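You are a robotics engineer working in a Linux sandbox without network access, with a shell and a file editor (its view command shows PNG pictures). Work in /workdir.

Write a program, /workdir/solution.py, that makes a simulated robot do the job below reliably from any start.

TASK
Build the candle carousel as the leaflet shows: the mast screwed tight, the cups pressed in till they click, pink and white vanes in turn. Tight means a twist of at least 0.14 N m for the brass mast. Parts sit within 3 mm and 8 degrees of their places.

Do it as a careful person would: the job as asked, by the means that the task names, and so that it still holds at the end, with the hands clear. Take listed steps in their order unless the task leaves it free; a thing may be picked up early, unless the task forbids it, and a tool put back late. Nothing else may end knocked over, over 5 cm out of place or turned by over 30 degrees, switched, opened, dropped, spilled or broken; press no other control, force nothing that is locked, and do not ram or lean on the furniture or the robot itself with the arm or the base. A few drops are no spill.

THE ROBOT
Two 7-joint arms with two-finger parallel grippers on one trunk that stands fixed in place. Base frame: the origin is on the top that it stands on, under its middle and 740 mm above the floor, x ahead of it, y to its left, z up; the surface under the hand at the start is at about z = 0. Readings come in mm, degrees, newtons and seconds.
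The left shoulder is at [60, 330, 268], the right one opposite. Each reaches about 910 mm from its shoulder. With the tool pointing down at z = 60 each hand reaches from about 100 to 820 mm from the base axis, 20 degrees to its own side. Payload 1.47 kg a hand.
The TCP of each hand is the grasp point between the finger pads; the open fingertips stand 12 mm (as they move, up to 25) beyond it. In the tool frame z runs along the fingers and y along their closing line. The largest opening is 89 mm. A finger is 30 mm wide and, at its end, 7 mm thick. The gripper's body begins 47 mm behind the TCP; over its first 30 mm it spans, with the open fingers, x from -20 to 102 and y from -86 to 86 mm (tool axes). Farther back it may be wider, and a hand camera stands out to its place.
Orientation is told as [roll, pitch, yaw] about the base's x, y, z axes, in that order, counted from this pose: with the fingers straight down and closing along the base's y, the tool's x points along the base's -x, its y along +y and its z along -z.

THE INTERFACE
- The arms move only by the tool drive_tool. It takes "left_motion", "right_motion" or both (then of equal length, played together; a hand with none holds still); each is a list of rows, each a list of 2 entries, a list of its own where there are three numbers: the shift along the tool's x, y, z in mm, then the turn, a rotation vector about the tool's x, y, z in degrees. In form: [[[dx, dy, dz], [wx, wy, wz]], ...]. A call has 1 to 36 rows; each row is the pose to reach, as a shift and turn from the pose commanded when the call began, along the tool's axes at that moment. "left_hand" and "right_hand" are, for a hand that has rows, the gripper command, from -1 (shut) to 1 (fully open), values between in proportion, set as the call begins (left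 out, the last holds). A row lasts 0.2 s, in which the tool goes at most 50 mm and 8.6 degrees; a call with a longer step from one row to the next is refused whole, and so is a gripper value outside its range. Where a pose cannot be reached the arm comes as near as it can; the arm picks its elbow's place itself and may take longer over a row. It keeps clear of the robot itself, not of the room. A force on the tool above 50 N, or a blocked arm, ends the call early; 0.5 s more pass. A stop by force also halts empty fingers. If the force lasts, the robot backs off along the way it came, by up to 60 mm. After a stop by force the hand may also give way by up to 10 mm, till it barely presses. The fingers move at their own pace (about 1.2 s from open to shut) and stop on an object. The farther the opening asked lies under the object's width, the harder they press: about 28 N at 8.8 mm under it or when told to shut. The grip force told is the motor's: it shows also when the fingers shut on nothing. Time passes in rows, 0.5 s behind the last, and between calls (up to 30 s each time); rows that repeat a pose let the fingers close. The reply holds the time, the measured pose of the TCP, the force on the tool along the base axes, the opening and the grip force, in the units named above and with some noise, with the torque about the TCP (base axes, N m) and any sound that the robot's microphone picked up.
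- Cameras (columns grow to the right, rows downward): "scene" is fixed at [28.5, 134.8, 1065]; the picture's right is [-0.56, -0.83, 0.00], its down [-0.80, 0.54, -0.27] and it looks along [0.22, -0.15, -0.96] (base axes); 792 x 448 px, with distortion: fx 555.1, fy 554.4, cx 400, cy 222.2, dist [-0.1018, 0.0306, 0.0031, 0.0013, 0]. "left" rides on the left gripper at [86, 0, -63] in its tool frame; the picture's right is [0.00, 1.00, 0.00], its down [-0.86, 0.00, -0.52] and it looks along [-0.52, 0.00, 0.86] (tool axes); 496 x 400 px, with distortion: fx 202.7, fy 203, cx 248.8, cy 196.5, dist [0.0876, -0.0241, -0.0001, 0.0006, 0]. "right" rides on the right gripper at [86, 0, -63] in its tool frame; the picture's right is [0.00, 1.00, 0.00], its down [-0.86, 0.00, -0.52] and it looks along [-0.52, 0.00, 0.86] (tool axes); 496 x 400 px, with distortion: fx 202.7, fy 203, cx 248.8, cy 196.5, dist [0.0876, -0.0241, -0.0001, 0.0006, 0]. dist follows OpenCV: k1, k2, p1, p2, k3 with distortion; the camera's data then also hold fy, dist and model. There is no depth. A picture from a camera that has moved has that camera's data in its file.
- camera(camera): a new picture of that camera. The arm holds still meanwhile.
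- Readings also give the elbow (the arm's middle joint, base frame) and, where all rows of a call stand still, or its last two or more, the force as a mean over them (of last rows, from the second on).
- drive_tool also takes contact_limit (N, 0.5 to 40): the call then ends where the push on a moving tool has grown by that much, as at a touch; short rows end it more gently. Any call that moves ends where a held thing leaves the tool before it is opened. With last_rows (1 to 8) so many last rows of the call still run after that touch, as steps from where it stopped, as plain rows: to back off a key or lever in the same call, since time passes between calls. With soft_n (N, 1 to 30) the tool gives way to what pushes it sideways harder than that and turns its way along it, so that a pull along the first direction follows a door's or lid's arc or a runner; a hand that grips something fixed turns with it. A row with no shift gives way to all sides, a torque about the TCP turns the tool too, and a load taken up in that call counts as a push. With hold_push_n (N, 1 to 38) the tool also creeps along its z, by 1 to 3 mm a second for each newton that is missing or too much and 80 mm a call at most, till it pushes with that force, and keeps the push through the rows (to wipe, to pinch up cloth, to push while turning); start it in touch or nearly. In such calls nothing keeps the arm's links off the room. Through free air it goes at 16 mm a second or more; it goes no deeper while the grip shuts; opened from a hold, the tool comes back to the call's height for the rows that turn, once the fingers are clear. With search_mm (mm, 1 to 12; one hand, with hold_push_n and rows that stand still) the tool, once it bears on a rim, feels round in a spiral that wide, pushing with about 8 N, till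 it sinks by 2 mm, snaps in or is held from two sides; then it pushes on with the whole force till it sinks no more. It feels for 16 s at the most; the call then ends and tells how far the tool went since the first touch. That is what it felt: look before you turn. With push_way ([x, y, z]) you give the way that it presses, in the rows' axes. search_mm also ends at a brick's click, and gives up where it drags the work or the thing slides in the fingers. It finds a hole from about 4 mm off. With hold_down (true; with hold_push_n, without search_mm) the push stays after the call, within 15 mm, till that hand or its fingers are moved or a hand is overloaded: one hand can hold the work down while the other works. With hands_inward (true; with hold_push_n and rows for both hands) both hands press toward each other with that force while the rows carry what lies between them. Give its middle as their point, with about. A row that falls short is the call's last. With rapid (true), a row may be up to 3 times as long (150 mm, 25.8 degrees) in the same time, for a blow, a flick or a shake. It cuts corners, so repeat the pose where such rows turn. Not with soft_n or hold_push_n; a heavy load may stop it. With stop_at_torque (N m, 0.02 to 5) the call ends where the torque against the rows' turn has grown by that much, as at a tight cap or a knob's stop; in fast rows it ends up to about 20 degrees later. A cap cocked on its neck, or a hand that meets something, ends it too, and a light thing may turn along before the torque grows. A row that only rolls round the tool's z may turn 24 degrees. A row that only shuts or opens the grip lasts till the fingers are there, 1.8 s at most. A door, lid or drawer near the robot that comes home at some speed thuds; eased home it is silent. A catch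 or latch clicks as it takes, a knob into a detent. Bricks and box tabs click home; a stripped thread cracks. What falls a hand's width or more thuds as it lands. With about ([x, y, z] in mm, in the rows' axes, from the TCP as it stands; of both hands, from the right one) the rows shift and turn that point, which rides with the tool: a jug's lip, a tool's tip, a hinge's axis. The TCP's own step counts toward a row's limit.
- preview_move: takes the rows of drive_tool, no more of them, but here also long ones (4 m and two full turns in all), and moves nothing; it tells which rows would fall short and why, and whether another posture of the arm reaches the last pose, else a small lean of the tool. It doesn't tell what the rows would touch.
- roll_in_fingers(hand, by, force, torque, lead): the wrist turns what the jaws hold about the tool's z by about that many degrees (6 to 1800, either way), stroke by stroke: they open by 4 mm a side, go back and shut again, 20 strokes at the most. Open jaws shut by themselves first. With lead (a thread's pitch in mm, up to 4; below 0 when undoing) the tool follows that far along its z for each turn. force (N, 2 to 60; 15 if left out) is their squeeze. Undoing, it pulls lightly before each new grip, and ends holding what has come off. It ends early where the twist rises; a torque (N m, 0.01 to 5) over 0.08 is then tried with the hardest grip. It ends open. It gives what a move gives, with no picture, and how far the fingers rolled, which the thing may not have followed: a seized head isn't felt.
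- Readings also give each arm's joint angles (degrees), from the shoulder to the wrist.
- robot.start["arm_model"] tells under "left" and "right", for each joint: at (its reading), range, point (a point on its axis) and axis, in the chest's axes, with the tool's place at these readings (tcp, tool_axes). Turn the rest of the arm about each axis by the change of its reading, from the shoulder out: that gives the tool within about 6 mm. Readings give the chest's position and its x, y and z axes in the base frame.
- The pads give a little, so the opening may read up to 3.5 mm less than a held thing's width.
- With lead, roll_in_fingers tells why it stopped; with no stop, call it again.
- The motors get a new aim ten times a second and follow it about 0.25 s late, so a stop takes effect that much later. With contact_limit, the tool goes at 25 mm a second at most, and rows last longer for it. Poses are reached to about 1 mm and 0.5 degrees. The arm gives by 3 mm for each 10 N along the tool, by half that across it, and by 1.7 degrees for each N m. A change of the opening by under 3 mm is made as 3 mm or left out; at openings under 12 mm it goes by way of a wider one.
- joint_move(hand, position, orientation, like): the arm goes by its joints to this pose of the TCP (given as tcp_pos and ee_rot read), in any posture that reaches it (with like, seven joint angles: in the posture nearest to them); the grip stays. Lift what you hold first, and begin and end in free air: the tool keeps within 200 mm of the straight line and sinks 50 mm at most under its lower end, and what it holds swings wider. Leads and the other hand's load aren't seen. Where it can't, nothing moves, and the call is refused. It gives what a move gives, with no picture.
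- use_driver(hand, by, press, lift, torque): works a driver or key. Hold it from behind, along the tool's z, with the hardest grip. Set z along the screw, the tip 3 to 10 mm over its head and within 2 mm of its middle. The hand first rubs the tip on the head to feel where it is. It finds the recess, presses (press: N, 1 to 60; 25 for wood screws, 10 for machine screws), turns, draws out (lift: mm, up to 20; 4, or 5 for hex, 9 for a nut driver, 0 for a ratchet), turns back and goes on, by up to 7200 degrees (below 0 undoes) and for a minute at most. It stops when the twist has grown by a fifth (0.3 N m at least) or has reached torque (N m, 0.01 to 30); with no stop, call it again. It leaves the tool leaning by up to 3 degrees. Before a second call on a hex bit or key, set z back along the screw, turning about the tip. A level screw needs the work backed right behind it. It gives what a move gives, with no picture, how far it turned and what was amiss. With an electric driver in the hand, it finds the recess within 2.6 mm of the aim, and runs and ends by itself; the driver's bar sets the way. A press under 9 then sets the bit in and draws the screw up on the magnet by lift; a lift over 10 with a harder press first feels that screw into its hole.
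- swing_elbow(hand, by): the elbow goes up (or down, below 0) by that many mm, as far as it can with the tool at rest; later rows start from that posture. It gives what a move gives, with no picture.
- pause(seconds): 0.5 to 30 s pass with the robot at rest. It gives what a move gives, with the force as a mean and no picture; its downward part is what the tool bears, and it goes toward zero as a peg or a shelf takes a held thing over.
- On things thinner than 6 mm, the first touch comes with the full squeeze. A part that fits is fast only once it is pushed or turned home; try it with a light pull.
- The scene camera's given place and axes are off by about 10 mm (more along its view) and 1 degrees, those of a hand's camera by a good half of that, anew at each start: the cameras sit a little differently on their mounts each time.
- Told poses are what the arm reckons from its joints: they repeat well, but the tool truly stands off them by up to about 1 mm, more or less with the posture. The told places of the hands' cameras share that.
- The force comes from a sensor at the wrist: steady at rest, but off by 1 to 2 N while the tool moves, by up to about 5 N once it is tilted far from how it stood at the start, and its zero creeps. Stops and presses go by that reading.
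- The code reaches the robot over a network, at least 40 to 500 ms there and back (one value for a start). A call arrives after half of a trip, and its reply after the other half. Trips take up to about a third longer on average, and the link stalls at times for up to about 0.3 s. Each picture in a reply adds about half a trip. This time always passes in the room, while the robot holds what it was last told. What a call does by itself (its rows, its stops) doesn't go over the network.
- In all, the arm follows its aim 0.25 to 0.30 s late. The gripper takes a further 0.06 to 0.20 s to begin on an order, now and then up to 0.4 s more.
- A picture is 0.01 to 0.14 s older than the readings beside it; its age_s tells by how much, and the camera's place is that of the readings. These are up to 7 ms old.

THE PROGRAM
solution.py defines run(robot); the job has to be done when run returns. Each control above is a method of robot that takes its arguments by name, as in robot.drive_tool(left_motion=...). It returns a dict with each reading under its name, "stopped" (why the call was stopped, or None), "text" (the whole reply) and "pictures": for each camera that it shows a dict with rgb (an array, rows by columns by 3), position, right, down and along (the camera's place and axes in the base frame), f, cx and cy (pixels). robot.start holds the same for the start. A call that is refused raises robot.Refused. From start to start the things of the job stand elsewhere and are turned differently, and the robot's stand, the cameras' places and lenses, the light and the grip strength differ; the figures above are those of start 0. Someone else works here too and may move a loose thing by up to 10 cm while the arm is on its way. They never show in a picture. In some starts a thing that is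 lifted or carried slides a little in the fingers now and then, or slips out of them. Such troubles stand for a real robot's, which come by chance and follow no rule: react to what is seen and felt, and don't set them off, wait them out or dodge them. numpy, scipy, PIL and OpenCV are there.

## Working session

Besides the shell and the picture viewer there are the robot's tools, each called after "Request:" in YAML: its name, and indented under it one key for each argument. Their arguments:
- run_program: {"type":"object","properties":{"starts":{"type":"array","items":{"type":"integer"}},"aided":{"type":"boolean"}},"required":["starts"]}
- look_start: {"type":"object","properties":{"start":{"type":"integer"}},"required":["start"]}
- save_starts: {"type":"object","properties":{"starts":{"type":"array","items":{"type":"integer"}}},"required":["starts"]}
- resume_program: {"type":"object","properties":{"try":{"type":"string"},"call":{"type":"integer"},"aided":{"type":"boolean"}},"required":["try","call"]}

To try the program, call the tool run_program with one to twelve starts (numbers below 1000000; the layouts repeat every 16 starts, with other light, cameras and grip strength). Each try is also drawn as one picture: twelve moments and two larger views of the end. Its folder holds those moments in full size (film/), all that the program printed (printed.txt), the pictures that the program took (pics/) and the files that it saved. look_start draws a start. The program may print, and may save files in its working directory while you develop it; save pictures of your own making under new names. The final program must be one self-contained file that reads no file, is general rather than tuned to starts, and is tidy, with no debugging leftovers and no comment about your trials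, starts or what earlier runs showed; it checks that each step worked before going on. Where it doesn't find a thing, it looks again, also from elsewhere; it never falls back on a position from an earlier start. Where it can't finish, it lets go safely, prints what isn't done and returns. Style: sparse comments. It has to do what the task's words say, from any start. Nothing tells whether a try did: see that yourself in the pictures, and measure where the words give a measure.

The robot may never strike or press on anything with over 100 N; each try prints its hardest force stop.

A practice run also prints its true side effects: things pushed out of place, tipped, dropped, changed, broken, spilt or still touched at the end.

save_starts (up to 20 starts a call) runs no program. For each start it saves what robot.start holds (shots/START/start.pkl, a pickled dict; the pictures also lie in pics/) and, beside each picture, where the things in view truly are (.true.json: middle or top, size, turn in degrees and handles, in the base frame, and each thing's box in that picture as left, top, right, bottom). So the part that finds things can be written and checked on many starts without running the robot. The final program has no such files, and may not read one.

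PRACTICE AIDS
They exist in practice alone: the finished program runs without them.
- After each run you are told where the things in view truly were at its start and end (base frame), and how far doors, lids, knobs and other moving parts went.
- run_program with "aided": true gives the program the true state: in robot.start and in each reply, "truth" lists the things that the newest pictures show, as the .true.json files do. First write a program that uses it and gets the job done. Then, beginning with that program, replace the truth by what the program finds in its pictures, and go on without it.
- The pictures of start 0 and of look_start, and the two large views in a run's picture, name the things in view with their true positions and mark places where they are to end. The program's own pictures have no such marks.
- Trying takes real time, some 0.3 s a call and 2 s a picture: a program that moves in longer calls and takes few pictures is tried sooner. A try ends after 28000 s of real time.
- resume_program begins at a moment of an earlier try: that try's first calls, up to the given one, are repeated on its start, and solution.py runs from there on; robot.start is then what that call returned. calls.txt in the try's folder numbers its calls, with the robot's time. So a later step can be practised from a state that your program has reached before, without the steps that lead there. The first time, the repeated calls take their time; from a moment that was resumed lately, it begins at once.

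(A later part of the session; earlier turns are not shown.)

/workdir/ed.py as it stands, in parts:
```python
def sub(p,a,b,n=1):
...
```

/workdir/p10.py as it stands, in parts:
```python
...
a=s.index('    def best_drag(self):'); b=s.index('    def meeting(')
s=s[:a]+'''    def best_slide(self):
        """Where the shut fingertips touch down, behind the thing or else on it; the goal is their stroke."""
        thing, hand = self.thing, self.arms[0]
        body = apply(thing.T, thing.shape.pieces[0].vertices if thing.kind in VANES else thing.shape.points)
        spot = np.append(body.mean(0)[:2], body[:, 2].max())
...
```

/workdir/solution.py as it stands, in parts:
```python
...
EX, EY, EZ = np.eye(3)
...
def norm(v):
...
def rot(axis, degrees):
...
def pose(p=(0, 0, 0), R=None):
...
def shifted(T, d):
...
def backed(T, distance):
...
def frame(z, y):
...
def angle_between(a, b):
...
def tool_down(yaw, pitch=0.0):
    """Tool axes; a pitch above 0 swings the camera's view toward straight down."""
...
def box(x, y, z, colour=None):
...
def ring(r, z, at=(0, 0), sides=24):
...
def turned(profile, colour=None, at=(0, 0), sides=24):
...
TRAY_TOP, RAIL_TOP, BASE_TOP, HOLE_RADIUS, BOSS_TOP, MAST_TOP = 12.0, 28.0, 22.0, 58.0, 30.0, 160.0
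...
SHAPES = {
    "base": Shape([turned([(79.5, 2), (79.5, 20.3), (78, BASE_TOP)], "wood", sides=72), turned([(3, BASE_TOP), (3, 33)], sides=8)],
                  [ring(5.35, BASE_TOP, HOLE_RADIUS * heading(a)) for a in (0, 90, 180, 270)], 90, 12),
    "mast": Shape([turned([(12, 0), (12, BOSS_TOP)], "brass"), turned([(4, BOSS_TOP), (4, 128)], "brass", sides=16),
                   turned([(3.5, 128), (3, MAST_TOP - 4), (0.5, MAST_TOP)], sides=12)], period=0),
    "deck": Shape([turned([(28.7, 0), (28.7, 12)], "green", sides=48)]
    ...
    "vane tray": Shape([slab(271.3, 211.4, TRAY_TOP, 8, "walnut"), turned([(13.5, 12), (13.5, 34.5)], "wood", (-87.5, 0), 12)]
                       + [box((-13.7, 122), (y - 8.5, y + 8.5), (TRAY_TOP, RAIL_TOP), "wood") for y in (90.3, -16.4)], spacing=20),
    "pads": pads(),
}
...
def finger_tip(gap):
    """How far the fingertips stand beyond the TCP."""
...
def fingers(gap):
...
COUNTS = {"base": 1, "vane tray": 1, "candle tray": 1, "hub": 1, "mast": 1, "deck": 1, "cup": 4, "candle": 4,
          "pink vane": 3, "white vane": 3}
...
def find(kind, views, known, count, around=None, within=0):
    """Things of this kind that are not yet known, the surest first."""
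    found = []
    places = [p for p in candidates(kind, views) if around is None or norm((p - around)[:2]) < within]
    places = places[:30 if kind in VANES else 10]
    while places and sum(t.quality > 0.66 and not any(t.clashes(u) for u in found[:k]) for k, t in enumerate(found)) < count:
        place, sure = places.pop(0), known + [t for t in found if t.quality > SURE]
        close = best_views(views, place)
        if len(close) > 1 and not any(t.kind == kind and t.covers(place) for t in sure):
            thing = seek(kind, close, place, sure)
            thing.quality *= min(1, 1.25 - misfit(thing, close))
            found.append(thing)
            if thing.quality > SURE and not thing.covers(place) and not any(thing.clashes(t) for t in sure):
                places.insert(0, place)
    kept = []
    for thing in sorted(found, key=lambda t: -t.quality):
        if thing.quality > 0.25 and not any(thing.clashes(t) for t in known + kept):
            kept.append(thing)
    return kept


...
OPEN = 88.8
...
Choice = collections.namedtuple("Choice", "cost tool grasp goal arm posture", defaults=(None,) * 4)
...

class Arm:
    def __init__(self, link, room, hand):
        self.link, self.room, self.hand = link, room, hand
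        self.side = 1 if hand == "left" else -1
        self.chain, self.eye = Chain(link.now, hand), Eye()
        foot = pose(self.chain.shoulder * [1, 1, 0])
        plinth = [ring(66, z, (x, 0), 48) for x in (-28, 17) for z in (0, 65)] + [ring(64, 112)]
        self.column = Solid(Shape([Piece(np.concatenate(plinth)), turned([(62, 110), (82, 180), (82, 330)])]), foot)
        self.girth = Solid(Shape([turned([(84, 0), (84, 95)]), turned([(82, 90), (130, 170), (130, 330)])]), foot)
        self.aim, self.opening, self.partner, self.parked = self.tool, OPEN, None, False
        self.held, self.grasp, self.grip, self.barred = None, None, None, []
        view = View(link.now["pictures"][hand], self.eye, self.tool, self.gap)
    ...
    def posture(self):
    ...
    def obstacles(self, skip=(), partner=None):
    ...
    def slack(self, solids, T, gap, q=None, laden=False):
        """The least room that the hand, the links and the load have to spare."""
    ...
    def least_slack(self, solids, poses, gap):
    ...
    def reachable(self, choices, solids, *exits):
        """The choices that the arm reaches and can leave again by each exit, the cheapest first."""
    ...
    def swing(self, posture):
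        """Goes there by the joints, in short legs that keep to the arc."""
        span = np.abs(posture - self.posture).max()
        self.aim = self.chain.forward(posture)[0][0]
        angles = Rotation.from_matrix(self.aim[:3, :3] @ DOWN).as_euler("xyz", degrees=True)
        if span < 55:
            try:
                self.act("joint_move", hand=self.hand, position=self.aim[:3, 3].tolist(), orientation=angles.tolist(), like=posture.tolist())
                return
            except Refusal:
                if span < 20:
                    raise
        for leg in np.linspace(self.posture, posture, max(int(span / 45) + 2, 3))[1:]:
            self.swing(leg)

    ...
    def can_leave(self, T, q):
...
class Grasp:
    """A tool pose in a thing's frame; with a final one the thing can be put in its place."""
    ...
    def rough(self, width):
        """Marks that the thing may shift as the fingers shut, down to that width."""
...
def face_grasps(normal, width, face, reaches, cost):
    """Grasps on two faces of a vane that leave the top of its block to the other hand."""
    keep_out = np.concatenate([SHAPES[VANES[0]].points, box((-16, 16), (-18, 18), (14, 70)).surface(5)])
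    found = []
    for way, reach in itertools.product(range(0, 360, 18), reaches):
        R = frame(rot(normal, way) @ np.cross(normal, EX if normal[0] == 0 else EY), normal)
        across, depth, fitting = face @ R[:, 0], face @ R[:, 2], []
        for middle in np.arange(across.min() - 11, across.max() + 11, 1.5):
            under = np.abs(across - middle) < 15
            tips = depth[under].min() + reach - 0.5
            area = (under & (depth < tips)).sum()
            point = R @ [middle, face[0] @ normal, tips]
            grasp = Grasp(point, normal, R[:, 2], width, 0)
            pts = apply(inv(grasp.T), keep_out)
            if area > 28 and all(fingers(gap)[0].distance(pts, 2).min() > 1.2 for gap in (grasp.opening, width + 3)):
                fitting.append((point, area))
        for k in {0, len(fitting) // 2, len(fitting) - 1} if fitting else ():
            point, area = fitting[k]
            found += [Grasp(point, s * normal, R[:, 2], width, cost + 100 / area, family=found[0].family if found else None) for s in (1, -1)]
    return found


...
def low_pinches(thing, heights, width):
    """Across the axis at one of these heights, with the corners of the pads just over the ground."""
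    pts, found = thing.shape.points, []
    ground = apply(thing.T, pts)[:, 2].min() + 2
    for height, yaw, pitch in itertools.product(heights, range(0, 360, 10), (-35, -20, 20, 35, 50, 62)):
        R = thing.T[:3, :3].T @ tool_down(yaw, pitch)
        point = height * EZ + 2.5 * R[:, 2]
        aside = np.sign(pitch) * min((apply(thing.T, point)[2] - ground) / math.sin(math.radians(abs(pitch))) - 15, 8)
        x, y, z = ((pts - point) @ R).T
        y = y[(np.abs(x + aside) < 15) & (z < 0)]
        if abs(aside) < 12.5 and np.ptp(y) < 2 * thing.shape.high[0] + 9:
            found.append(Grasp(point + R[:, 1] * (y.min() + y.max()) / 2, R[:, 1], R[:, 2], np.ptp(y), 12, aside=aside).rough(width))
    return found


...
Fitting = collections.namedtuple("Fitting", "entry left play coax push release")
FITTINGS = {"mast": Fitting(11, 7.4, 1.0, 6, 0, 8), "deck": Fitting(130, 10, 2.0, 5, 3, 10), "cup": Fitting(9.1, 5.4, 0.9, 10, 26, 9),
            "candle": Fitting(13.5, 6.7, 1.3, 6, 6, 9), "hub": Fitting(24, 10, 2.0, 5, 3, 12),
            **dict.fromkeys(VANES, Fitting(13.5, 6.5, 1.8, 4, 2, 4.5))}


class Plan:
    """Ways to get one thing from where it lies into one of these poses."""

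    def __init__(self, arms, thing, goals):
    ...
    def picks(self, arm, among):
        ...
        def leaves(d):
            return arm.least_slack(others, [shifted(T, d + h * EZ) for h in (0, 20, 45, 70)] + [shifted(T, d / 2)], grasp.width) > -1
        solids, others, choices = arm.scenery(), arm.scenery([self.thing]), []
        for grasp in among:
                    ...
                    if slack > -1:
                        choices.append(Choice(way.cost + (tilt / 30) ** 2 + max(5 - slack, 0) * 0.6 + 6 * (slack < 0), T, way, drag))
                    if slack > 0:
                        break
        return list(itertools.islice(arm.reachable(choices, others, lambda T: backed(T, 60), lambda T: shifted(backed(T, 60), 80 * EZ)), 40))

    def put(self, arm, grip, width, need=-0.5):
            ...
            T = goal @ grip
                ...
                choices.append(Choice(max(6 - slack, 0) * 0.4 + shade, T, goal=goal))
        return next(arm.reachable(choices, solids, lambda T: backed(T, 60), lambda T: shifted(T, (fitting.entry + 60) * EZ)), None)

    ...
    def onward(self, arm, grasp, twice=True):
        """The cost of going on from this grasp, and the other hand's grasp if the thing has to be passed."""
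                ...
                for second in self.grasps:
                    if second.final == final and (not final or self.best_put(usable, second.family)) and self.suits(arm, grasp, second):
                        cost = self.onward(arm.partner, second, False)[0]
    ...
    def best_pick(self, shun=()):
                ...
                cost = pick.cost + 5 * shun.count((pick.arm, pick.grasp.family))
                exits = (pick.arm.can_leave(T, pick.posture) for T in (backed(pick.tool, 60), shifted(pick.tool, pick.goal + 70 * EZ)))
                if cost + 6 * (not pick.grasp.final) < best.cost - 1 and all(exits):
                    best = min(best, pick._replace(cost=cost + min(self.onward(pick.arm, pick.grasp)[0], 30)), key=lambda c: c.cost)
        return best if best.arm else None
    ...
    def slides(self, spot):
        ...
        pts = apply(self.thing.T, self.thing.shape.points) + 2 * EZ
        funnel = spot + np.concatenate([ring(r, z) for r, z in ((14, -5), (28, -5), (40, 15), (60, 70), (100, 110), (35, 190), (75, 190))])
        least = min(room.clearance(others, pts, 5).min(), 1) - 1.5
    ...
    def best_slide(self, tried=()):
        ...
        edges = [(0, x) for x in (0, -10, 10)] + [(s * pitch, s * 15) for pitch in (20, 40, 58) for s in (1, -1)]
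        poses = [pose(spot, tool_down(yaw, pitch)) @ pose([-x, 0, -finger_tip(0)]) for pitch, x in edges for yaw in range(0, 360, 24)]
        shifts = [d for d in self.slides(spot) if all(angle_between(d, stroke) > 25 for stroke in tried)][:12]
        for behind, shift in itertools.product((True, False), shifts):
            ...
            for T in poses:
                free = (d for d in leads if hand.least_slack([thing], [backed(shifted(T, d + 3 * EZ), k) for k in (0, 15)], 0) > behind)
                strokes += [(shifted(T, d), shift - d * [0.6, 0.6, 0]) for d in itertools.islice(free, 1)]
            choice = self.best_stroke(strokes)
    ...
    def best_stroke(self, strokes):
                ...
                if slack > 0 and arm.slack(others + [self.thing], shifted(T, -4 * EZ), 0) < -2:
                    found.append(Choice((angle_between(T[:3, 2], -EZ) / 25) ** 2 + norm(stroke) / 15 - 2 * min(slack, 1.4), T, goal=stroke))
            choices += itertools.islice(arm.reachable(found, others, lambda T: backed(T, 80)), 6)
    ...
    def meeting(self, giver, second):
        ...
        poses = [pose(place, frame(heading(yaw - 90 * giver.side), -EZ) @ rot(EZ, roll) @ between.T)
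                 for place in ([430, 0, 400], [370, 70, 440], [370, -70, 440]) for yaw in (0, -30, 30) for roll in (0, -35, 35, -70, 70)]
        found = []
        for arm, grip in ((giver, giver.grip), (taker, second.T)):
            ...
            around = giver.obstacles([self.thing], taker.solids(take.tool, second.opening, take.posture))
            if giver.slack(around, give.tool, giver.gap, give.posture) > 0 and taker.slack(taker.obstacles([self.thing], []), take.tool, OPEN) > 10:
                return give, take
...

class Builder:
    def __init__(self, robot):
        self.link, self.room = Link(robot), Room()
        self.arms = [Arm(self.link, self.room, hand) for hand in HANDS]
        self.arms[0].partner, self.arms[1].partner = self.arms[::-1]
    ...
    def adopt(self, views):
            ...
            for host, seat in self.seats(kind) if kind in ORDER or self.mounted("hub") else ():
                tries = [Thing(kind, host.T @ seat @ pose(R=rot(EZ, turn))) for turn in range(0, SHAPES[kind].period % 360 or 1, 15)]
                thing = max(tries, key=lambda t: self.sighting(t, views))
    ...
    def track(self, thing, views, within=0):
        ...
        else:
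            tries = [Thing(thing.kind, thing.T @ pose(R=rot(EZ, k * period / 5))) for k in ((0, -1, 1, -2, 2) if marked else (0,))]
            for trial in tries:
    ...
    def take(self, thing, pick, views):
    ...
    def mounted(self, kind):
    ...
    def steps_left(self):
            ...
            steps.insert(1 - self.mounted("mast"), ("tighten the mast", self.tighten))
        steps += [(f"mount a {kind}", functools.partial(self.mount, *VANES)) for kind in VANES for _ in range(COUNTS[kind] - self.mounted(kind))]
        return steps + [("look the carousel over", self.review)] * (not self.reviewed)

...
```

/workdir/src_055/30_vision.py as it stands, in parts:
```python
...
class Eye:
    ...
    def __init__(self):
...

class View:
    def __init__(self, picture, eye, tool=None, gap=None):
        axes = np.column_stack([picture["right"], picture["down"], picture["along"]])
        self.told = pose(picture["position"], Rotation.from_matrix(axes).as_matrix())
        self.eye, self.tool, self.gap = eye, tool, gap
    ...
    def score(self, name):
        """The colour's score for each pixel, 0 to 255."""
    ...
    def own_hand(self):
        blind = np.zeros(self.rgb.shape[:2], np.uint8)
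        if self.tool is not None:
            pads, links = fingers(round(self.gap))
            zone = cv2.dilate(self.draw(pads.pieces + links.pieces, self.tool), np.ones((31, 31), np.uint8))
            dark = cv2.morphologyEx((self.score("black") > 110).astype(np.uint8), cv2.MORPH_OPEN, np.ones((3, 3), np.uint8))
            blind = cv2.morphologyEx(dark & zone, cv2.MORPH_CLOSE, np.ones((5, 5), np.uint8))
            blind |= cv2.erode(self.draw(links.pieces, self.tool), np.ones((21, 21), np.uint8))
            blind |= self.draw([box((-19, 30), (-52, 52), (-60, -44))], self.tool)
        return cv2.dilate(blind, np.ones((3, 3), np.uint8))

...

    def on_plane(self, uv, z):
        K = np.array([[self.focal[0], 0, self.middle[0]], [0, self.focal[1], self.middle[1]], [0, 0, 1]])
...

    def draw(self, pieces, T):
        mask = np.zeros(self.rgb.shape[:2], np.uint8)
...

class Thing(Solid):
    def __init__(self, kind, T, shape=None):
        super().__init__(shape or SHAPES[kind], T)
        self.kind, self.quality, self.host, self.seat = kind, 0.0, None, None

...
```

```bash
cd /workdir && cat > tidy.py <<'EOF'
from ed import sub
import re
s=open('src/30_vision.py').read()
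i=s.index("    def on_plane"); j=s.index("    def draw(self")
open('src/30_vision.py','w').write(s[:i]+s[j:])
sub('30',"def __init__(self, picture, eye, tool=None, gap=None):",'def __init__(self, picture, eye, tool, gap):')
sub('30',"class View:\n",'class View:\n    """One picture of a hand camera, with the tool\'s pose and opening at the time."""\n\n')
sub('30','''        blind = np.zeros(self.rgb.shape[:2], np.uint8)
        if self.tool is not None:
            pads, links = fingers(round(self.gap))
            zone = cv2.dilate(self.draw(pads.pieces + links.pieces, self.tool), np.ones((31, 31), np.uint8))
            dark = cv2.morphologyEx((self.score("black") > 110).astype(np.uint8), cv2.MORPH_OPEN, np.ones((3, 3), np.uint8))
            blind = cv2.morphologyEx(dark & zone, cv2.MORPH_CLOSE, np.ones((5, 5), np.uint8))
            blind |= cv2.erode(self.draw(links.pieces, self.tool), np.ones((21, 21), np.uint8))
            blind |= self.draw([box((-19, 30), (-52, 52), (-60, -44))], self.tool)
''','''        pads, links = fingers(round(self.gap))
        zone = cv2.dilate(self.draw(pads.pieces + links.pieces, self.tool), np.ones((31, 31), np.uint8))
        dark = cv2.morphologyEx((self.score("black") > 110).astype(np.uint8), cv2.MORPH_OPEN, np.ones((3, 3), np.uint8))
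        blind = cv2.morphologyEx(dark & zone, cv2.MORPH_CLOSE, np.ones((5, 5), np.uint8))
        blind |= cv2.erode(self.draw(links.pieces, self.tool), np.ones((21, 21), np.uint8))
        blind |= self.draw([box((-19, 30), (-52, 52), (-60, -44))], self.tool)
''')
sub('30',"class Thing(Solid):\n",'class Thing(Solid):\n    """A part or a tray; a mounted part has a host, and a seat in that host\'s frame."""\n\n')
sub('20','''"wood", sides=72), turned([(3, BASE_TOP), (3, 33)], sides=8)],''','''"wood", sides=72),
                   turned([(3, BASE_TOP), (3, 33)], sides=8)],''')
sub('20','''for y in (90.3, -16.4)], spacing=20),''','''for y in (90.3, -16.4)],
                       spacing=20),''')
sub('50','''position=self.aim[:3, 3].tolist(), orientation=angles.tolist(), like=posture.tolist())''','''position=self.aim[:3, 3].tolist(), orientation=angles.tolist(),
                         like=posture.tolist())''')
sub('50',"class Arm:\n",'class Arm:\n    """One arm: its camera, its load, and its ways round the things in the room."""\n\n')
sub('60','''            found += [Grasp(point, s * normal, R[:, 2], width, cost + 100 / area, family=found[0].family if found else None) for s in (1, -1)]''',
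'''            family = found[0].family if found else None
            found += [Grasp(point, s * normal, R[:, 2], width, cost + 100 / area, family=family) for s in (1, -1)]''')
sub('60','''    found = []
    for side, (lean, tips) in itertools.product((1, -1), ((0, 13), (0, 15.5), (-18, 13.5), (18, 14), (0, 17.5), (-30, 15), (30, 16))):''',
'''    found, on_block = [], ((0, 13), (0, 15.5), (-18, 13.5), (18, 14), (0, 17.5), (-30, 15), (30, 16))
    for side, (lean, tips) in itertools.product((1, -1), on_block):''')
sub('60','''            found.append(Grasp(point + R[:, 1] * (y.min() + y.max()) / 2, R[:, 1], R[:, 2], np.ptp(y), 12, aside=aside).rough(width))''',
'''            middle = point + R[:, 1] * (y.min() + y.max()) / 2
            found.append(Grasp(middle, R[:, 1], R[:, 2], np.ptp(y), 12, aside=aside).rough(width))''')
sub('60','''FITTINGS = {"mast": Fitting(11, 7.4, 1.0, 6, 0, 8), "deck": Fitting(130, 10, 2.0, 5, 3, 10), "cup": Fitting(9.1, 5.4, 0.9, 10, 26, 9),
            "candle": Fitting(13.5, 6.7, 1.3, 6, 6, 9), "hub": Fitting(24, 10, 2.0, 5, 3, 12),
            **dict.fromkeys(VANES, Fitting(13.5, 6.5, 1.8, 4, 2, 4.5))}''','''FITTINGS = {
    "mast": Fitting(11, 7.4, 1.0, 6, 0, 8),
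    "deck": Fitting(130, 10, 2.0, 5, 3, 10),
    "cup": Fitting(9.1, 5.4, 0.9, 10, 26, 9),
    "candle": Fitting(13.5, 6.7, 1.3, 6, 6, 9),
    "hub": Fitting(24, 10, 2.0, 5, 3, 12),
    **dict.fromkeys(VANES, Fitting(13.5, 6.5, 1.8, 4, 2, 4.5)),
}''')
sub('60','''            return arm.least_slack(others, [shifted(T, d + h * EZ) for h in (0, 20, 45, 70)] + [shifted(T, d / 2)], grasp.width) > -1''',
'''            lift = [shifted(T, d + h * EZ) for h in (0, 20, 45, 70)]
            return arm.least_slack(others, lift + [shifted(T, d / 2)], grasp.width) > -1''')
sub('60','''                        choices.append(Choice(way.cost + (tilt / 30) ** 2 + max(5 - slack, 0) * 0.6 + 6 * (slack < 0), T, way, drag))''',
'''                        cost = way.cost + (tilt / 30) ** 2 + max(5 - slack, 0) * 0.6 + 6 * (slack < 0)
                        choices.append(Choice(cost, T, way, drag))''')
sub('60','''        return list(itertools.islice(arm.reachable(choices, others, lambda T: backed(T, 60), lambda T: shifted(backed(T, 60), 80 * EZ)), 40))''',
'''        exits = (lambda T: backed(T, 60), lambda T: shifted(backed(T, 60), 80 * EZ))
        return list(itertools.islice(arm.reachable(choices, others, *exits), 40))''')
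sub('60','''        return next(arm.reachable(choices, solids, lambda T: backed(T, 60), lambda T: shifted(T, (fitting.entry + 60) * EZ)), None)''',
'''        exits = (lambda T: backed(T, 60), lambda T: shifted(T, (fitting.entry + 60) * EZ))
        return next(arm.reachable(choices, solids, *exits), None)''')
sub('60','''                    if second.final == final and (not final or self.best_put(usable, second.family)) and self.suits(arm, grasp, second):''',
'''                    useful = second.final == final and (not final or self.best_put(usable, second.family))
                    if useful and self.suits(arm, grasp, second):''')
sub('60','''                exits = (pick.arm.can_leave(T, pick.posture) for T in (backed(pick.tool, 60), shifted(pick.tool, pick.goal + 70 * EZ)))
                if cost + 6 * (not pick.grasp.final) < best.cost - 1 and all(exits):
                    best = min(best, pick._replace(cost=cost + min(self.onward(pick.arm, pick.grasp)[0], 30)), key=lambda c: c.cost)''',
'''                exits = (backed(pick.tool, 60), shifted(pick.tool, pick.goal + 70 * EZ))
                promising = cost + 6 * (not pick.grasp.final) < best.cost - 1
                if promising and all(pick.arm.can_leave(T, pick.posture) for T in exits):
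                    cost += min(self.onward(pick.arm, pick.grasp)[0], 30)
                    best = min(best, pick._replace(cost=cost), key=lambda c: c.cost)''')
sub('60','''        funnel = spot + np.concatenate([ring(r, z) for r, z in ((14, -5), (28, -5), (40, 15), (60, 70), (100, 110), (35, 190), (75, 190))])''',
'''        profile = ((14, -5), (28, -5), (40, 15), (60, 70), (100, 110), (35, 190), (75, 190))
        funnel = spot + np.concatenate([ring(r, z) for r, z in profile])''')
sub('60','''        poses = [pose(spot, tool_down(yaw, pitch)) @ pose([-x, 0, -finger_tip(0)]) for pitch, x in edges for yaw in range(0, 360, 24)]''',
'''        poses = [pose(spot, tool_down(yaw, pitch)) @ pose([-x, 0, -finger_tip(0)])
                 for pitch, x in edges for yaw in range(0, 360, 24)]''')
sub('60','''                free = (d for d in leads if hand.least_slack([thing], [backed(shifted(T, d + 3 * EZ), k) for k in (0, 15)], 0) > behind)''',
'''                free = (d for d in leads
                        if hand.least_slack([thing], [backed(shifted(T, d + 3 * EZ), k) for k in (0, 15)], 0) > behind)''')
sub('60','''                    found.append(Choice((angle_between(T[:3, 2], -EZ) / 25) ** 2 + norm(stroke) / 15 - 2 * min(slack, 1.4), T, goal=stroke))''',
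'''                    cost = (angle_between(T[:3, 2], -EZ) / 25) ** 2 + norm(stroke) / 15 - 2 * min(slack, 1.4)
                    found.append(Choice(cost, T, goal=stroke))''')
sub('60','''                 for place in ([430, 0, 400], [370, 70, 440], [370, -70, 440]) for yaw in (0, -30, 30) for roll in (0, -35, 35, -70, 70)]''',
'''                 for place in ([430, 0, 400], [370, 70, 440], [370, -70, 440])
                 for yaw in (0, -30, 30) for roll in (0, -35, 35, -70, 70)]''')
sub('60','''            if giver.slack(around, give.tool, giver.gap, give.posture) > 0 and taker.slack(taker.obstacles([self.thing], []), take.tool, OPEN) > 10:''',
'''            roomy = taker.slack(taker.obstacles([self.thing], []), take.tool, OPEN) > 10
            if roomy and giver.slack(around, give.tool, giver.gap, give.posture) > 0:''')
sub('70','''                tries = [Thing(kind, host.T @ seat @ pose(R=rot(EZ, turn))) for turn in range(0, SHAPES[kind].period % 360 or 1, 15)]''',
'''                turns = range(0, SHAPES[kind].period % 360 or 1, 15)
                tries = [Thing(kind, host.T @ seat @ pose(R=rot(EZ, turn))) for turn in turns]''')
sub('70','''            tries = [Thing(thing.kind, thing.T @ pose(R=rot(EZ, k * period / 5))) for k in ((0, -1, 1, -2, 2) if marked else (0,))]''',
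'''            fifths = (0, -1, 1, -2, 2) if marked else (0,)
            tries = [Thing(thing.kind, thing.T @ pose(R=rot(EZ, k * period / 5))) for k in fifths]''')
sub('70','''        steps += [(f"mount a {kind}", functools.partial(self.mount, *VANES)) for kind in VANES for _ in range(COUNTS[kind] - self.mounted(kind))]''',
'''        steps += [(f"mount a {kind}", functools.partial(self.mount, *VANES))
                  for kind in VANES for _ in range(COUNTS[kind] - self.mounted(kind))]''')
sub('70',"class Builder:\n",'class Builder:\n    """Works through the leaflet; after a setback it looks afresh and goes on from what it sees."""\n\n')
EOF
python tidy.py && ./mk.sh && awk 'length>130{print FILENAME":"FNR": "length}' src/*.py; python -m pyflakes solution.py 2>&1 | head; grep -n "#" solution.py | grep -v "^.*# -----" ; wc solution.py
```

```text
python3.13: No module named pyflakes
130:        self.low[3] = 26  # the robot takes a straighter elbow for stretched
602:    if "pale" in colours:  # it may stand before something white
676:                    if things[k].shape.period <= 90:  # only its marks tell how a round thing is turned
711:REVERSIBLE = ("deck", "cup")  # these also stand upside down
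713:STORED = {"mast": (TRAY_TOP, 5), "candle": (2.5, 14)}  # heights in the tray's sockets, and how far a fit may miss them
987:        # What no view can rule out is taken to rise steeply away from the robot.
997:        if self.mat.any():  # a wall may stand at the mat's far edge
1007:SHYNESS = 65  # how far the robot keeps one arm from the other
1090:    # ---- keeping clear
1167:    # ---- driving
1359:    # ---- looking
1414:# Width, height at which the fingertips cross the axis, lean from the axis, and how far off their middle they cross it.
1428:        final = lean < 90 and (kind != "cup" or aside >= 0)  # a cup is pressed in by its dish
1538:# How far a part goes in past the rim, how much of that may be left when it first meets its seat, its play, the push that
1539:# slides it over a chamfer, the push that seats it, and how far the fingers open to leave it.
1722:THREAD = 1150  # the mast turns by more than this on its way down
1741:    # ---- knowing where things are
1881:    # ---- where things belong
1909:    # ---- taking
2035:    # ---- putting
2083:            if arm.push < unloaded - 2:  # it was in after all, and lifts the base
2185:    # ---- the mast
2257:    # ---- the whole job
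  2332  14325 115282 solution.py
```

Request:
run_program:
  starts: [100,101,102,103,104,105,106,107]

```text
start 100: the program ran to its end; ended at 1850 s after 982 calls; force stops 0; side effects: none; picture: runs/056_start100/film.png
truly, at the start (base frame, mm): carousel base middle [357.0, -55.0, 17.0], turned -90.0 degrees; toadstool deck middle [272.0, 320.0, 16.0], turned -57.0 degrees; red chime candle middle [331.0, 237.0, 39.0], turned -90.0 degrees; red chime candle middle [331.0, 197.0, 39.0], turned -90.0 degrees; red chime candle middle [331.0, 157.0, 39.0], turned -90.0 degrees; red chime candle middle [331.0, 117.0, 39.0], turned -90.0 degrees; rotor hub middle [298.0, -306.0, 46.0], turned 75.0 degrees; pink vane middle [478.0, -332.0, 16.0], turned 92.0 degrees; white vane middle [483.0, -71.0, 8.0], turned 86.0 degrees; pink vane middle [342.0, -201.0, 22.0], turned 49.0 degrees; white vane middle [470.0, -255.0, 15.0], turned -32.0 degrees; pink vane middle [241.0, -461.0, 12.0], turned 177.0 degrees; white vane middle [241.0, -132.0, 15.0], turned 6.0 degrees; brass mast middle [439.0, 127.0, 92.0], turned -90.0 degrees; brass candle cup middle [225.0, 33.0, 13.0], turned 110.0 degrees; brass candle cup middle [189.0, -117.0, 13.0], turned -2.0 degrees
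truly, at the end (base frame, mm): carousel base middle [357.0, -54.0, 17.0], turned -117.0 degrees; toadstool deck middle [357.0, -54.0, 68.0], turned -167.0 degrees; red chime candle middle [375.0, -110.0, 62.0], turned 32.0 degrees; red chime candle middle [339.0, 1.0, 62.0], turned -77.0 degrees; red chime candle middle [302.0, -72.0, 62.0], turned -83.0 degrees; rotor hub middle [357.0, -55.0, 192.0], turned 134.0 degrees; pink vane middle [299.0, -70.0, 204.0], turned -166.0 degrees; white vane middle [315.0, -12.0, 205.0], turned 134.0 degrees; pink vane middle [400.0, -98.0, 201.0], turned -46.0 degrees; white vane middle [342.0, -114.0, 202.0], turned -105.0 degrees; pink vane middle [374.0, 3.0, 204.0], turned 74.0 degrees; white vane middle [416.0, -40.0, 202.0], turned 14.0 degrees; brass candle cup middle [375.0, -110.0, 26.0], turned 88.0 degrees; brass candle cup middle [339.0, 1.0, 26.0], turned 152.0 degrees; brass candle cup middle [302.0, -72.0, 26.0], turned 78.0 degrees; gold votive tin middle [357.0, -618.0, 17.0], turned -90.0 degrees
The carousel is built.

start 101: the program ran to its end; ended at 2385 s after 1144 calls; force stops 0; side effects: none; picture: runs/056_start101/film.png
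truly, at the start (base frame, mm): carousel base middle [357.0, 45.0, 17.0], turned -90.0 degrees; toadstool deck middle [452.0, 319.0, 28.0], turned -91.0 degrees; red chime candle middle [350.0, 342.0, 39.0], turned -91.0 degrees; red chime candle middle [350.0, 302.0, 39.0], turned -91.0 degrees; red chime candle middle [349.0, 262.0, 39.0], turned -91.0 degrees; red chime candle middle [349.0, 222.0, 39.0], turned -91.0 degrees; rotor hub middle [300.0, -313.0, 46.0], turned 96.0 degrees; pink vane middle [498.0, -173.0, 31.0], turned -93.0 degrees; white vane middle [313.0, -103.0, 14.0], turned 166.0 degrees; pink vane middle [528.0, -379.0, 12.0], turned -72.0 degrees; white vane middle [152.0, -158.0, 8.0], turned -162.0 degrees; pink vane middle [506.0, -37.0, 8.0], turned 38.0 degrees; white vane middle [578.0, -304.0, 8.0], turned 17.0 degrees; brass mast middle [457.0, 231.0, 92.0], turned -91.0 degrees; brass candle cup middle [208.0, 105.0, 13.0], turned -72.0 degrees; brass candle cup middle [224.0, -59.0, 13.0], turned 83.0 degrees
truly, at the end (base frame, mm): carousel base middle [358.0, 47.0, 17.0], turned -100.0 degrees; toadstool deck middle [357.0, 47.0, 68.0], turned -175.0 degrees; red chime candle middle [310.0, 14.0, 62.0], turned -152.0 degrees; red chime candle middle [391.0, -1.0, 62.0], turned 37.0 degrees; red chime candle middle [405.0, 80.0, 62.0], turned -56.0 degrees; red chime candle middle [324.0, 95.0, 62.0], turned -169.0 degrees; rotor hub middle [358.0, 47.0, 192.0], turned 1.0 degrees; pink vane middle [388.0, 100.0, 201.0], turned 61.0 degrees; white vane middle [327.0, 99.0, 204.0], turned 121.0 degrees; pink vane middle [298.0, 45.0, 205.0], turned -177.0 degrees; white vane middle [330.0, -6.0, 205.0], turned -119.0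 degrees; pink vane middle [390.0, -5.0, 203.0], turned -59.0 degrees; white vane middle [419.0, 49.0, 201.0], turned 1.0 degrees; brass mast middle [358.0, 47.0, 102.0], turned 102.0 degrees; brass candle cup middle [405.0, 80.0, 26.0], turned -131.0 degrees; brass candle cup middle [391.0, -1.0, 26.0], turned -174.0 degrees
Setback: the left arm fell short.
Setback: the white vane has to be taken afresh.
The carousel is built.

start 102: the program ran to its end; ended at 2100 s after 1108 calls; force stops 0; side effects: none; picture: runs/056_start102/film.png
truly, at the start (base frame, mm): carousel base middle [362.0, 33.0, 17.0], turned -87.0 degrees; toadstool deck middle [444.0, 311.0, 28.0], turned -89.0 degrees; red chime candle middle [342.0, 331.0, 39.0], turned -89.0 degrees; red chime candle middle [343.0, 291.0, 39.0], turned -89.0 degrees; red chime candle middle [344.0, 251.0, 39.0], turned -89.0 degrees; red chime candle middle [344.0, 211.0, 39.0], turned -89.0 degrees; rotor hub middle [199.0, -251.0, 34.0], turned -175.0 degrees; pink vane middle [326.0, -202.0, 24.0], turned -136.0 degrees; white vane middle [483.0, -320.0, 14.0], turned -56.0 degrees; pink vane middle [241.0, -6.0, 8.0], turned 82.0 degrees; white vane middle [205.0, -128.0, 14.0], turned 161.0 degrees; pink vane middle [312.0, -355.0, 18.0], turned -17.0 degrees; white vane middle [501.0, -19.0, 8.0], turned 79.0 degrees; brass mast middle [452.0, 223.0, 92.0], turned -89.0 degrees; brass candle cup middle [248.0, 432.0, 13.0], turned 147.0 degrees; brass candle cup middle [182.0, 89.0, 13.0], turned 166.0 degrees
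truly, at the end (base frame, mm): carousel base middle [364.0, 32.0, 17.0], turned -99.0 degrees; toadstool deck middle [365.0, 32.0, 68.0], turned -159.0 degrees; red chime candle middle [330.0, 78.0, 62.0], turned -58.0 degrees; red chime candle middle [398.0, -15.0, 62.0], turned -107.0 degrees; red chime candle middle [318.0, -3.0, 62.0], turned -84.0 degrees; rotor hub middle [364.0, 32.0, 192.0], turned -161.0 degrees; pink vane middle [421.0, 52.0, 204.0], turned 19.0 degrees; white vane middle [409.0, -8.0, 205.0], turned -42.0 degrees; pink vane middle [352.0, -27.0, 204.0], turned -101.0 degrees; white vane middle [306.0, 12.0, 202.0], turned -161.0 degrees; pink vane middle [318.0, 72.0, 201.0], turned 139.0 degrees; white vane middle [375.0, 91.0, 203.0], turned 79.0 degrees; brass mast middle [364.0, 32.0, 102.0], turned 131.0 degrees; brass candle cup middle [330.0, 78.0, 26.0], turned -114.0 degrees; brass candle cup middle [399.0, -15.0, 26.0], turned -86.0 degrees; brass candle cup middle [318.0, -3.0, 26.0], turned -6.0 degrees
Setback: the cup has been moved.
Setback: the pink vane left the fingers.
The carousel is built.

start 103: the program ran to its end; ended at 2196 s after 1064 calls; force stops 0; side effects: none; picture: runs/056_start103/film.png
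truly, at the start (base frame, mm): carousel base middle [348.0, -89.0, 17.0], turned -85.0 degrees; toadstool deck middle [451.0, 224.0, 28.0], turned -84.0 degrees; red chime candle middle [347.0, 235.0, 39.0], turned -84.0 degrees; red chime candle middle [352.0, 195.0, 39.0], turned -84.0 degrees; red chime candle middle [356.0, 155.0, 39.0], turned -84.0 degrees; red chime candle middle [360.0, 116.0, 39.0], turned -84.0 degrees; rotor hub middle [206.0, -267.0, 46.0], turned -51.0 degrees; pink vane middle [500.0, -150.0, 8.0], turned 6.0 degrees; white vane middle [510.0, 4.0, 8.0], turned 52.0 degrees; pink vane middle [537.0, -339.0, 8.0], turned -145.0 degrees; pink vane middle [349.0, -451.0, 17.0], turned 74.0 degrees; white vane middle [380.0, -290.0, 24.0], turned -9.0 degrees; brass mast middle [466.0, 137.0, 92.0], turned -84.0 degrees; brass candle cup middle [105.0, 158.0, 13.0], turned -154.0 degrees; brass candle cup middle [95.0, 72.0, 13.0], turned 86.0 degrees; brass candle cup middle [215.0, -86.0, 13.0], turned -32.0 degrees
truly, at the end (base frame, mm): carousel base middle [344.0, -94.0, 17.0], turned -110.0 degrees; toadstool deck middle [344.0, -94.0, 68.0], turned -171.0 degrees; red chime candle middle [397.0, -70.0, 62.0], turned 39.0 degrees; red chime candle middle [292.0, -118.0, 62.0], turned -78.0 degrees; red chime candle middle [368.0, -146.0, 62.0], turned 155.0 degrees; red chime candle middle [320.0, -41.0, 62.0], turned 36.0 degrees; rotor hub middle [345.0, -95.0, 192.0], turned -38.0 degrees; pink vane middle [336.0, -155.0, 202.0], turned -98.0 degrees; white vane middle [354.0, -35.0, 205.0], turned 82.0 degrees; pink vane middle [401.0, -72.0, 202.0], turned 22.0 degrees; white vane middle [393.0, -132.0, 201.0], turned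 -38.0 degrees; pink vane middle [297.0, -57.0, 205.0], turned 142.0 degrees; white vane middle [289.0, -118.0, 204.0], turned -158.0 degrees; brass mast middle [344.0, -94.0, 102.0], turned 137.0 degrees; brass candle cup middle [291.0, -118.0, 26.0], turned 144.0 degrees; brass candle cup middle [320.0, -41.0, 26.0], turned -107.0 degrees
The carousel is built.

start 104: the program ran to its end; ended at 1823 s after 954 calls; force stops 0; side effects: none; picture: runs/056_start104/film.png
truly, at the start (base frame, mm): carousel base middle [380.0, 212.0, 17.0], turned -104.0 degrees; toadstool deck middle [420.0, 502.0, 28.0], turned -89.0 degrees; red chime candle middle [318.0, 521.0, 39.0], turned -89.0 degrees; red chime candle middle [319.0, 481.0, 39.0], turned -89.0 degrees; red chime candle middle [320.0, 441.0, 39.0], turned -89.0 degrees; red chime candle middle [321.0, 401.0, 39.0], turned -89.0 degrees; rotor hub middle [168.0, -57.0, 34.0], turned -48.0 degrees; pink vane middle [522.0, -120.0, 12.0], turned -55.0 degrees; white vane middle [397.0, -13.0, 24.0], turned -98.0 degrees; pink vane middle [317.0, 127.0, 12.0], turned 13.0 degrees; white vane middle [212.0, 51.0, 17.0], turned -62.0 degrees; pink vane middle [319.0, -93.0, 24.0], turned 123.0 degrees; white vane middle [596.0, -8.0, 8.0], turned -34.0 degrees; brass mast middle [428.0, 414.0, 92.0], turned -89.0 degrees; brass candle cup middle [192.0, 279.0, 13.0], turned -85.0 degrees; brass candle cup middle [177.0, 462.0, 13.0], turned -155.0 degrees
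truly, at the end (base frame, mm): carousel base middle [378.0, 212.0, 17.0], turned -134.0 degrees; toadstool deck middle [378.0, 212.0, 68.0], turned 178.0 degrees; red chime candle middle [320.0, 211.0, 62.0], turned 174.0 degrees; red chime candle middle [377.0, 270.0, 62.0], turned 34.0 degrees; red chime candle middle [379.0, 154.0, 62.0], turned -88.0 degrees; red chime candle middle [436.0, 213.0, 62.0], turned 65.0 degrees; rotor hub middle [378.0, 212.0, 192.0], turned 102.0 degrees; pink vane middle [391.0, 153.0, 204.0], turned -78.0 degrees; white vane middle [436.0, 194.0, 203.0], turned -18.0 degrees; pink vane middle [320.0, 231.0, 203.0], turned 162.0 degrees; white vane middle [334.0, 171.0, 204.0], turned -138.0 degrees; pink vane middle [422.0, 254.0, 203.0], turned 43.0 degrees; white vane middle [365.0, 272.0, 203.0], turned 102.0 degrees; brass mast middle [378.0, 212.0, 102.0], turned -51.0 degrees; brass candle cup middle [377.0, 270.0, 26.0], turned 19.0 degrees; brass candle cup middle [436.0, 213.0, 26.0], turned 91.0 degrees
Setback: the left arm fell short.
The carousel is built.

start 105: the program ran to its end; ended at 1870 s after 991 calls; force stops 0; side effects: none; picture: runs/056_start105/film.png
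truly, at the start (base frame, mm): carousel base middle [359.0, 253.0, 17.0], turned -84.0 degrees; toadstool deck middle [176.0, 459.0, 16.0], turned 48.0 degrees; red chime candle middle [351.0, 566.0, 39.0], turned -92.0 degrees; red chime candle middle [350.0, 526.0, 39.0], turned -92.0 degrees; red chime candle middle [349.0, 486.0, 39.0], turned -92.0 degrees; red chime candle middle [348.0, 446.0, 39.0], turned -92.0 degrees; rotor hub middle [127.0, 37.0, 46.0], turned 60.0 degrees; pink vane middle [583.0, -83.0, 8.0], turned -63.0 degrees; white vane middle [282.0, -115.0, 12.0], turned 156.0 degrees; pink vane middle [178.0, -90.0, 24.0], turned 160.0 degrees; white vane middle [191.0, 228.0, 12.0], turned -111.0 degrees; pink vane middle [277.0, -42.0, 24.0], turned 179.0 degrees; white vane middle [433.0, -110.0, 12.0], turned -111.0 degrees; brass mast middle [456.0, 453.0, 92.0], turned -92.0 degrees; brass candle cup middle [203.0, 368.0, 13.0], turned -64.0 degrees; brass candle cup middle [202.0, 568.0, 13.0], turned -94.0 degrees
truly, at the end (base frame, mm): carousel base middle [360.0, 255.0, 17.0], turned -99.0 degrees; toadstool deck middle [360.0, 255.0, 68.0], turned -68.0 degrees; red chime candle middle [313.0, 221.0, 62.0], turned 140.0 degrees; red chime candle middle [394.0, 209.0, 62.0], turned -28.0 degrees; red chime candle middle [325.0, 302.0, 62.0], turned -154.0 degrees; rotor hub middle [360.0, 256.0, 192.0], turned -119.0 degrees; pink vane middle [300.0, 254.0, 204.0], turned -178.0 degrees; white vane middle [421.0, 258.0, 202.0], turned 1.0 degrees; pink vane middle [392.0, 204.0, 204.0], turned -59.0 degrees; white vane middle [331.0, 203.0, 205.0], turned -119.0 degrees; pink vane middle [389.0, 309.0, 201.0], turned 61.0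 degrees; white vane middle [328.0, 307.0, 203.0], turned 123.0 degrees; brass candle cup middle [326.0, 302.0, 26.0], turned 139.0 degrees; brass candle cup middle [313.0, 221.0, 26.0], turned -86.0 degrees; brass candle cup middle [394.0, 209.0, 26.0], turned -151.0 degrees; cup board middle [386.0, 505.0, 11.0], turned -92.0 degrees
Setback: the pink vane left the fingers.
The carousel is built.

start 106: the program ran to its end; ended at 1763 s after 968 calls; force stops 0; side effects: none; picture: runs/056_start106/film.png
truly, at the start (base frame, mm): carousel base middle [354.0, 135.0, 17.0], turned -91.0 degrees; toadstool deck middle [449.0, 402.0, 28.0], turned -88.0 degrees; red chime candle middle [346.0, 420.0, 39.0], turned -88.0 degrees; red chime candle middle [347.0, 380.0, 39.0], turned -88.0 degrees; red chime candle middle [349.0, 340.0, 39.0], turned -88.0 degrees; red chime candle middle [351.0, 300.0, 39.0], turned -88.0 degrees; rotor hub middle [177.0, -45.0, 34.0], turned -172.0 degrees; pink vane middle [481.0, 146.0, 8.0], turned -122.0 degrees; white vane middle [467.0, -43.0, 24.0], turned 172.0 degrees; pink vane middle [510.0, -151.0, 17.0], turned 174.0 degrees; white vane middle [353.0, -56.0, 24.0], turned 76.0 degrees; pink vane middle [477.0, 59.0, 8.0], turned -136.0 degrees; white vane middle [351.0, -195.0, 16.0], turned -168.0 degrees; brass mast middle [458.0, 314.0, 92.0], turned -88.0 degrees; brass candle cup middle [345.0, 522.0, 13.0], turned -34.0 degrees; brass candle cup middle [146.0, 469.0, 13.0], turned -163.0 degrees
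truly, at the end (base frame, mm): carousel base middle [354.0, 134.0, 17.0], turned -91.0 degrees; toadstool deck middle [354.0, 134.0, 68.0], turned -136.0 degrees; red chime candle middle [313.0, 93.0, 62.0], turned -120.0 degrees; red chime candle middle [394.0, 92.0, 62.0], turned -7.0 degrees; red chime candle middle [314.0, 176.0, 62.0], turned 152.0 degrees; rotor hub middle [353.0, 134.0, 192.0], turned -141.0 degrees; pink vane middle [306.0, 96.0, 203.0], turned -141.0 degrees; white vane middle [362.0, 75.0, 205.0], turned -82.0 degrees; pink vane middle [410.0, 113.0, 205.0], turned -21.0 degrees; white vane middle [400.0, 173.0, 204.0], turned 39.0 degrees; pink vane middle [343.0, 194.0, 202.0], turned 99.0 degrees; white vane middle [297.0, 156.0, 201.0], turned 159.0 degrees; brass mast middle [354.0, 134.0, 102.0], turned -111.0 degrees; brass candle cup middle [396.0, 174.0, 26.0], turned -87.0 degrees; brass candle cup middle [314.0, 176.0, 26.0], turned -158.0 degrees; brass candle cup middle [394.0, 92.0, 26.0], turned 13.0 degrees
The carousel is built.

start 107: the program ran to its end; ended at 2250 s after 1189 calls; force stops 0; side effects: none; picture: runs/056_start107/film.png
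truly, at the start (base frame, mm): carousel base middle [331.0, -81.0, 17.0], turned -94.0 degrees; toadstool deck middle [453.0, 181.0, 28.0], turned -86.0 degrees; red chime candle middle [350.0, 197.0, 39.0], turned -86.0 degrees; red chime candle middle [352.0, 157.0, 39.0], turned -86.0 degrees; red chime candle middle [355.0, 117.0, 39.0], turned -86.0 degrees; red chime candle middle [357.0, 77.0, 39.0], turned -86.0 degrees; rotor hub middle [292.0, -313.0, 46.0], turned 74.0 degrees; pink vane middle [514.0, -350.0, 17.0], turned -177.0 degrees; white vane middle [485.0, -135.0, 8.0], turned 17.0 degrees; pink vane middle [424.0, -337.0, 31.0], turned -90.0 degrees; white vane middle [496.0, -240.0, 15.0], turned 167.0 degrees; pink vane middle [302.0, -410.0, 16.0], turned -98.0 degrees; white vane middle [208.0, -292.0, 8.0], turned 60.0 degrees; brass mast middle [464.0, 94.0, 92.0], turned -86.0 degrees; brass candle cup middle [203.0, 168.0, 13.0], turned 102.0 degrees; brass candle cup middle [204.0, 74.0, 13.0], turned 79.0 degrees
truly, at the end (base frame, mm): carousel base middle [331.0, -82.0, 17.0], turned -109.0 degrees; toadstool deck middle [331.0, -82.0, 68.0], turned -168.0 degrees; red chime candle middle [356.0, -134.0, 62.0], turned -48.0 degrees; red chime candle middle [279.0, -107.0, 62.0], turned 59.0 degrees; red chime candle middle [382.0, -56.0, 62.0], turned -179.0 degrees; red chime candle middle [305.0, -30.0, 62.0], turned -83.0 degrees; rotor hub middle [331.0, -82.0, 192.0], turned 144.0 degrees; pink vane middle [325.0, -142.0, 203.0], turned -96.0 degrees; white vane middle [275.0, -106.0, 203.0], turned -156.0 degrees; pink vane middle [386.0, -57.0, 203.0], turned 24.0 degrees; white vane middle [380.0, -117.0, 203.0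], turned -35.0 degrees; pink vane middle [282.0, -46.0, 203.0], turned 144.0 degrees; white vane middle [337.0, -21.0, 203.0], turned 84.0 degrees; brass mast middle [331.0, -82.0, 102.0], turned -33.0 degrees; brass candle cup middle [383.0, -56.0, 26.0], turned 130.0 degrees; brass candle cup middle [305.0, -30.0, 26.0], turned -19.0 degrees
Setback: the left arm fell short.
Setback: the cup left the fingers.
Setback: the white vane has to be taken afresh.
Setback: the white vane left the fingers.
The carousel is built.
```

View /workdir/runs/056_start107/film.png

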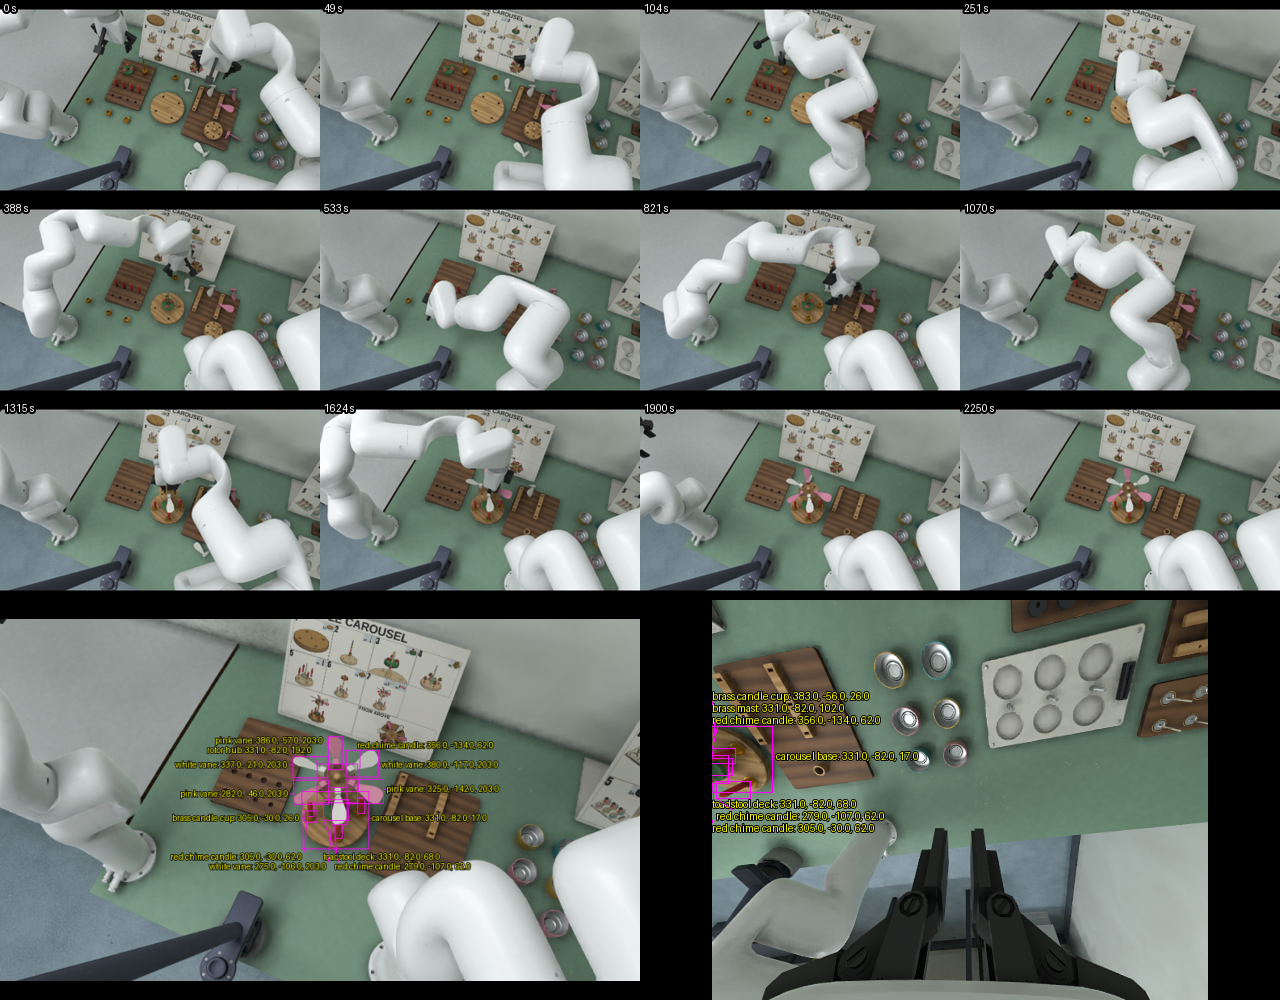

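```bash
cd /workdir && ls runs/056_start107 runs/056_start107/film; tail -5 runs/056_start107/calls.txt | cut -c1-300
```

```text
runs/056_start107:
calls.txt
film
film.png
pics
printed.txt
solution.py

runs/056_start107/film:
00_0s.png
01_49s.png
02_104s.png
03_251s.png
04_388s.png
05_533s.png
06_821s.png
07_1070s.png
08_1315s.png
09_1624s.png
10_1900s.png
11_2250s.png
1184 2240.4 s camera
1185 2244.9 s drive_tool
1186 2246.5 s joint_move
1187 2248.9 s joint_move
1188 2250.4 s joint_move
```

```bash
cd /workdir && ls runs/056_start107/pics | tail -8; cat > ends.py <<'EOF'
import sys,glob,cv2,json,numpy as np
rows=[]
for d in sys.argv[1:]:
    fs=sorted(glob.glob(d+'/pics/*.png'),key=lambda f:int(f.split('/')[-1].split('_')[0]))
    calls={int(l.split()[0]):l.split()[3] for l in open(d+'/calls.txt') if l.split() and l.split()[0].isdigit()}
    fs=[f for f in fs if 'scene' not in f][-3:]
    tiles=[]
    for f in fs:
        im=cv2.imread(f)[110:290,158:338]
        tiles.append(cv2.resize(im,(270,270),interpolation=cv2.INTER_CUBIC))
    r=np.hstack(tiles); cv2.putText(r,d.split('start')[-1],(4,18),0,0.6,(0,255,255),2); rows.append(r)
if len(rows)%2: rows.append(rows[0]*0)
cv2.imwrite('v/a.png',np.vstack([np.hstack(rows[i:i+2]) for i in range(0,len(rows),2)]))
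EOF
python ends.py runs/056_start10*
```

```text
968_left.json
968_left.png
977_left.json
977_left.png
987_left.json
987_left.png
989_left.json
989_left.png
```

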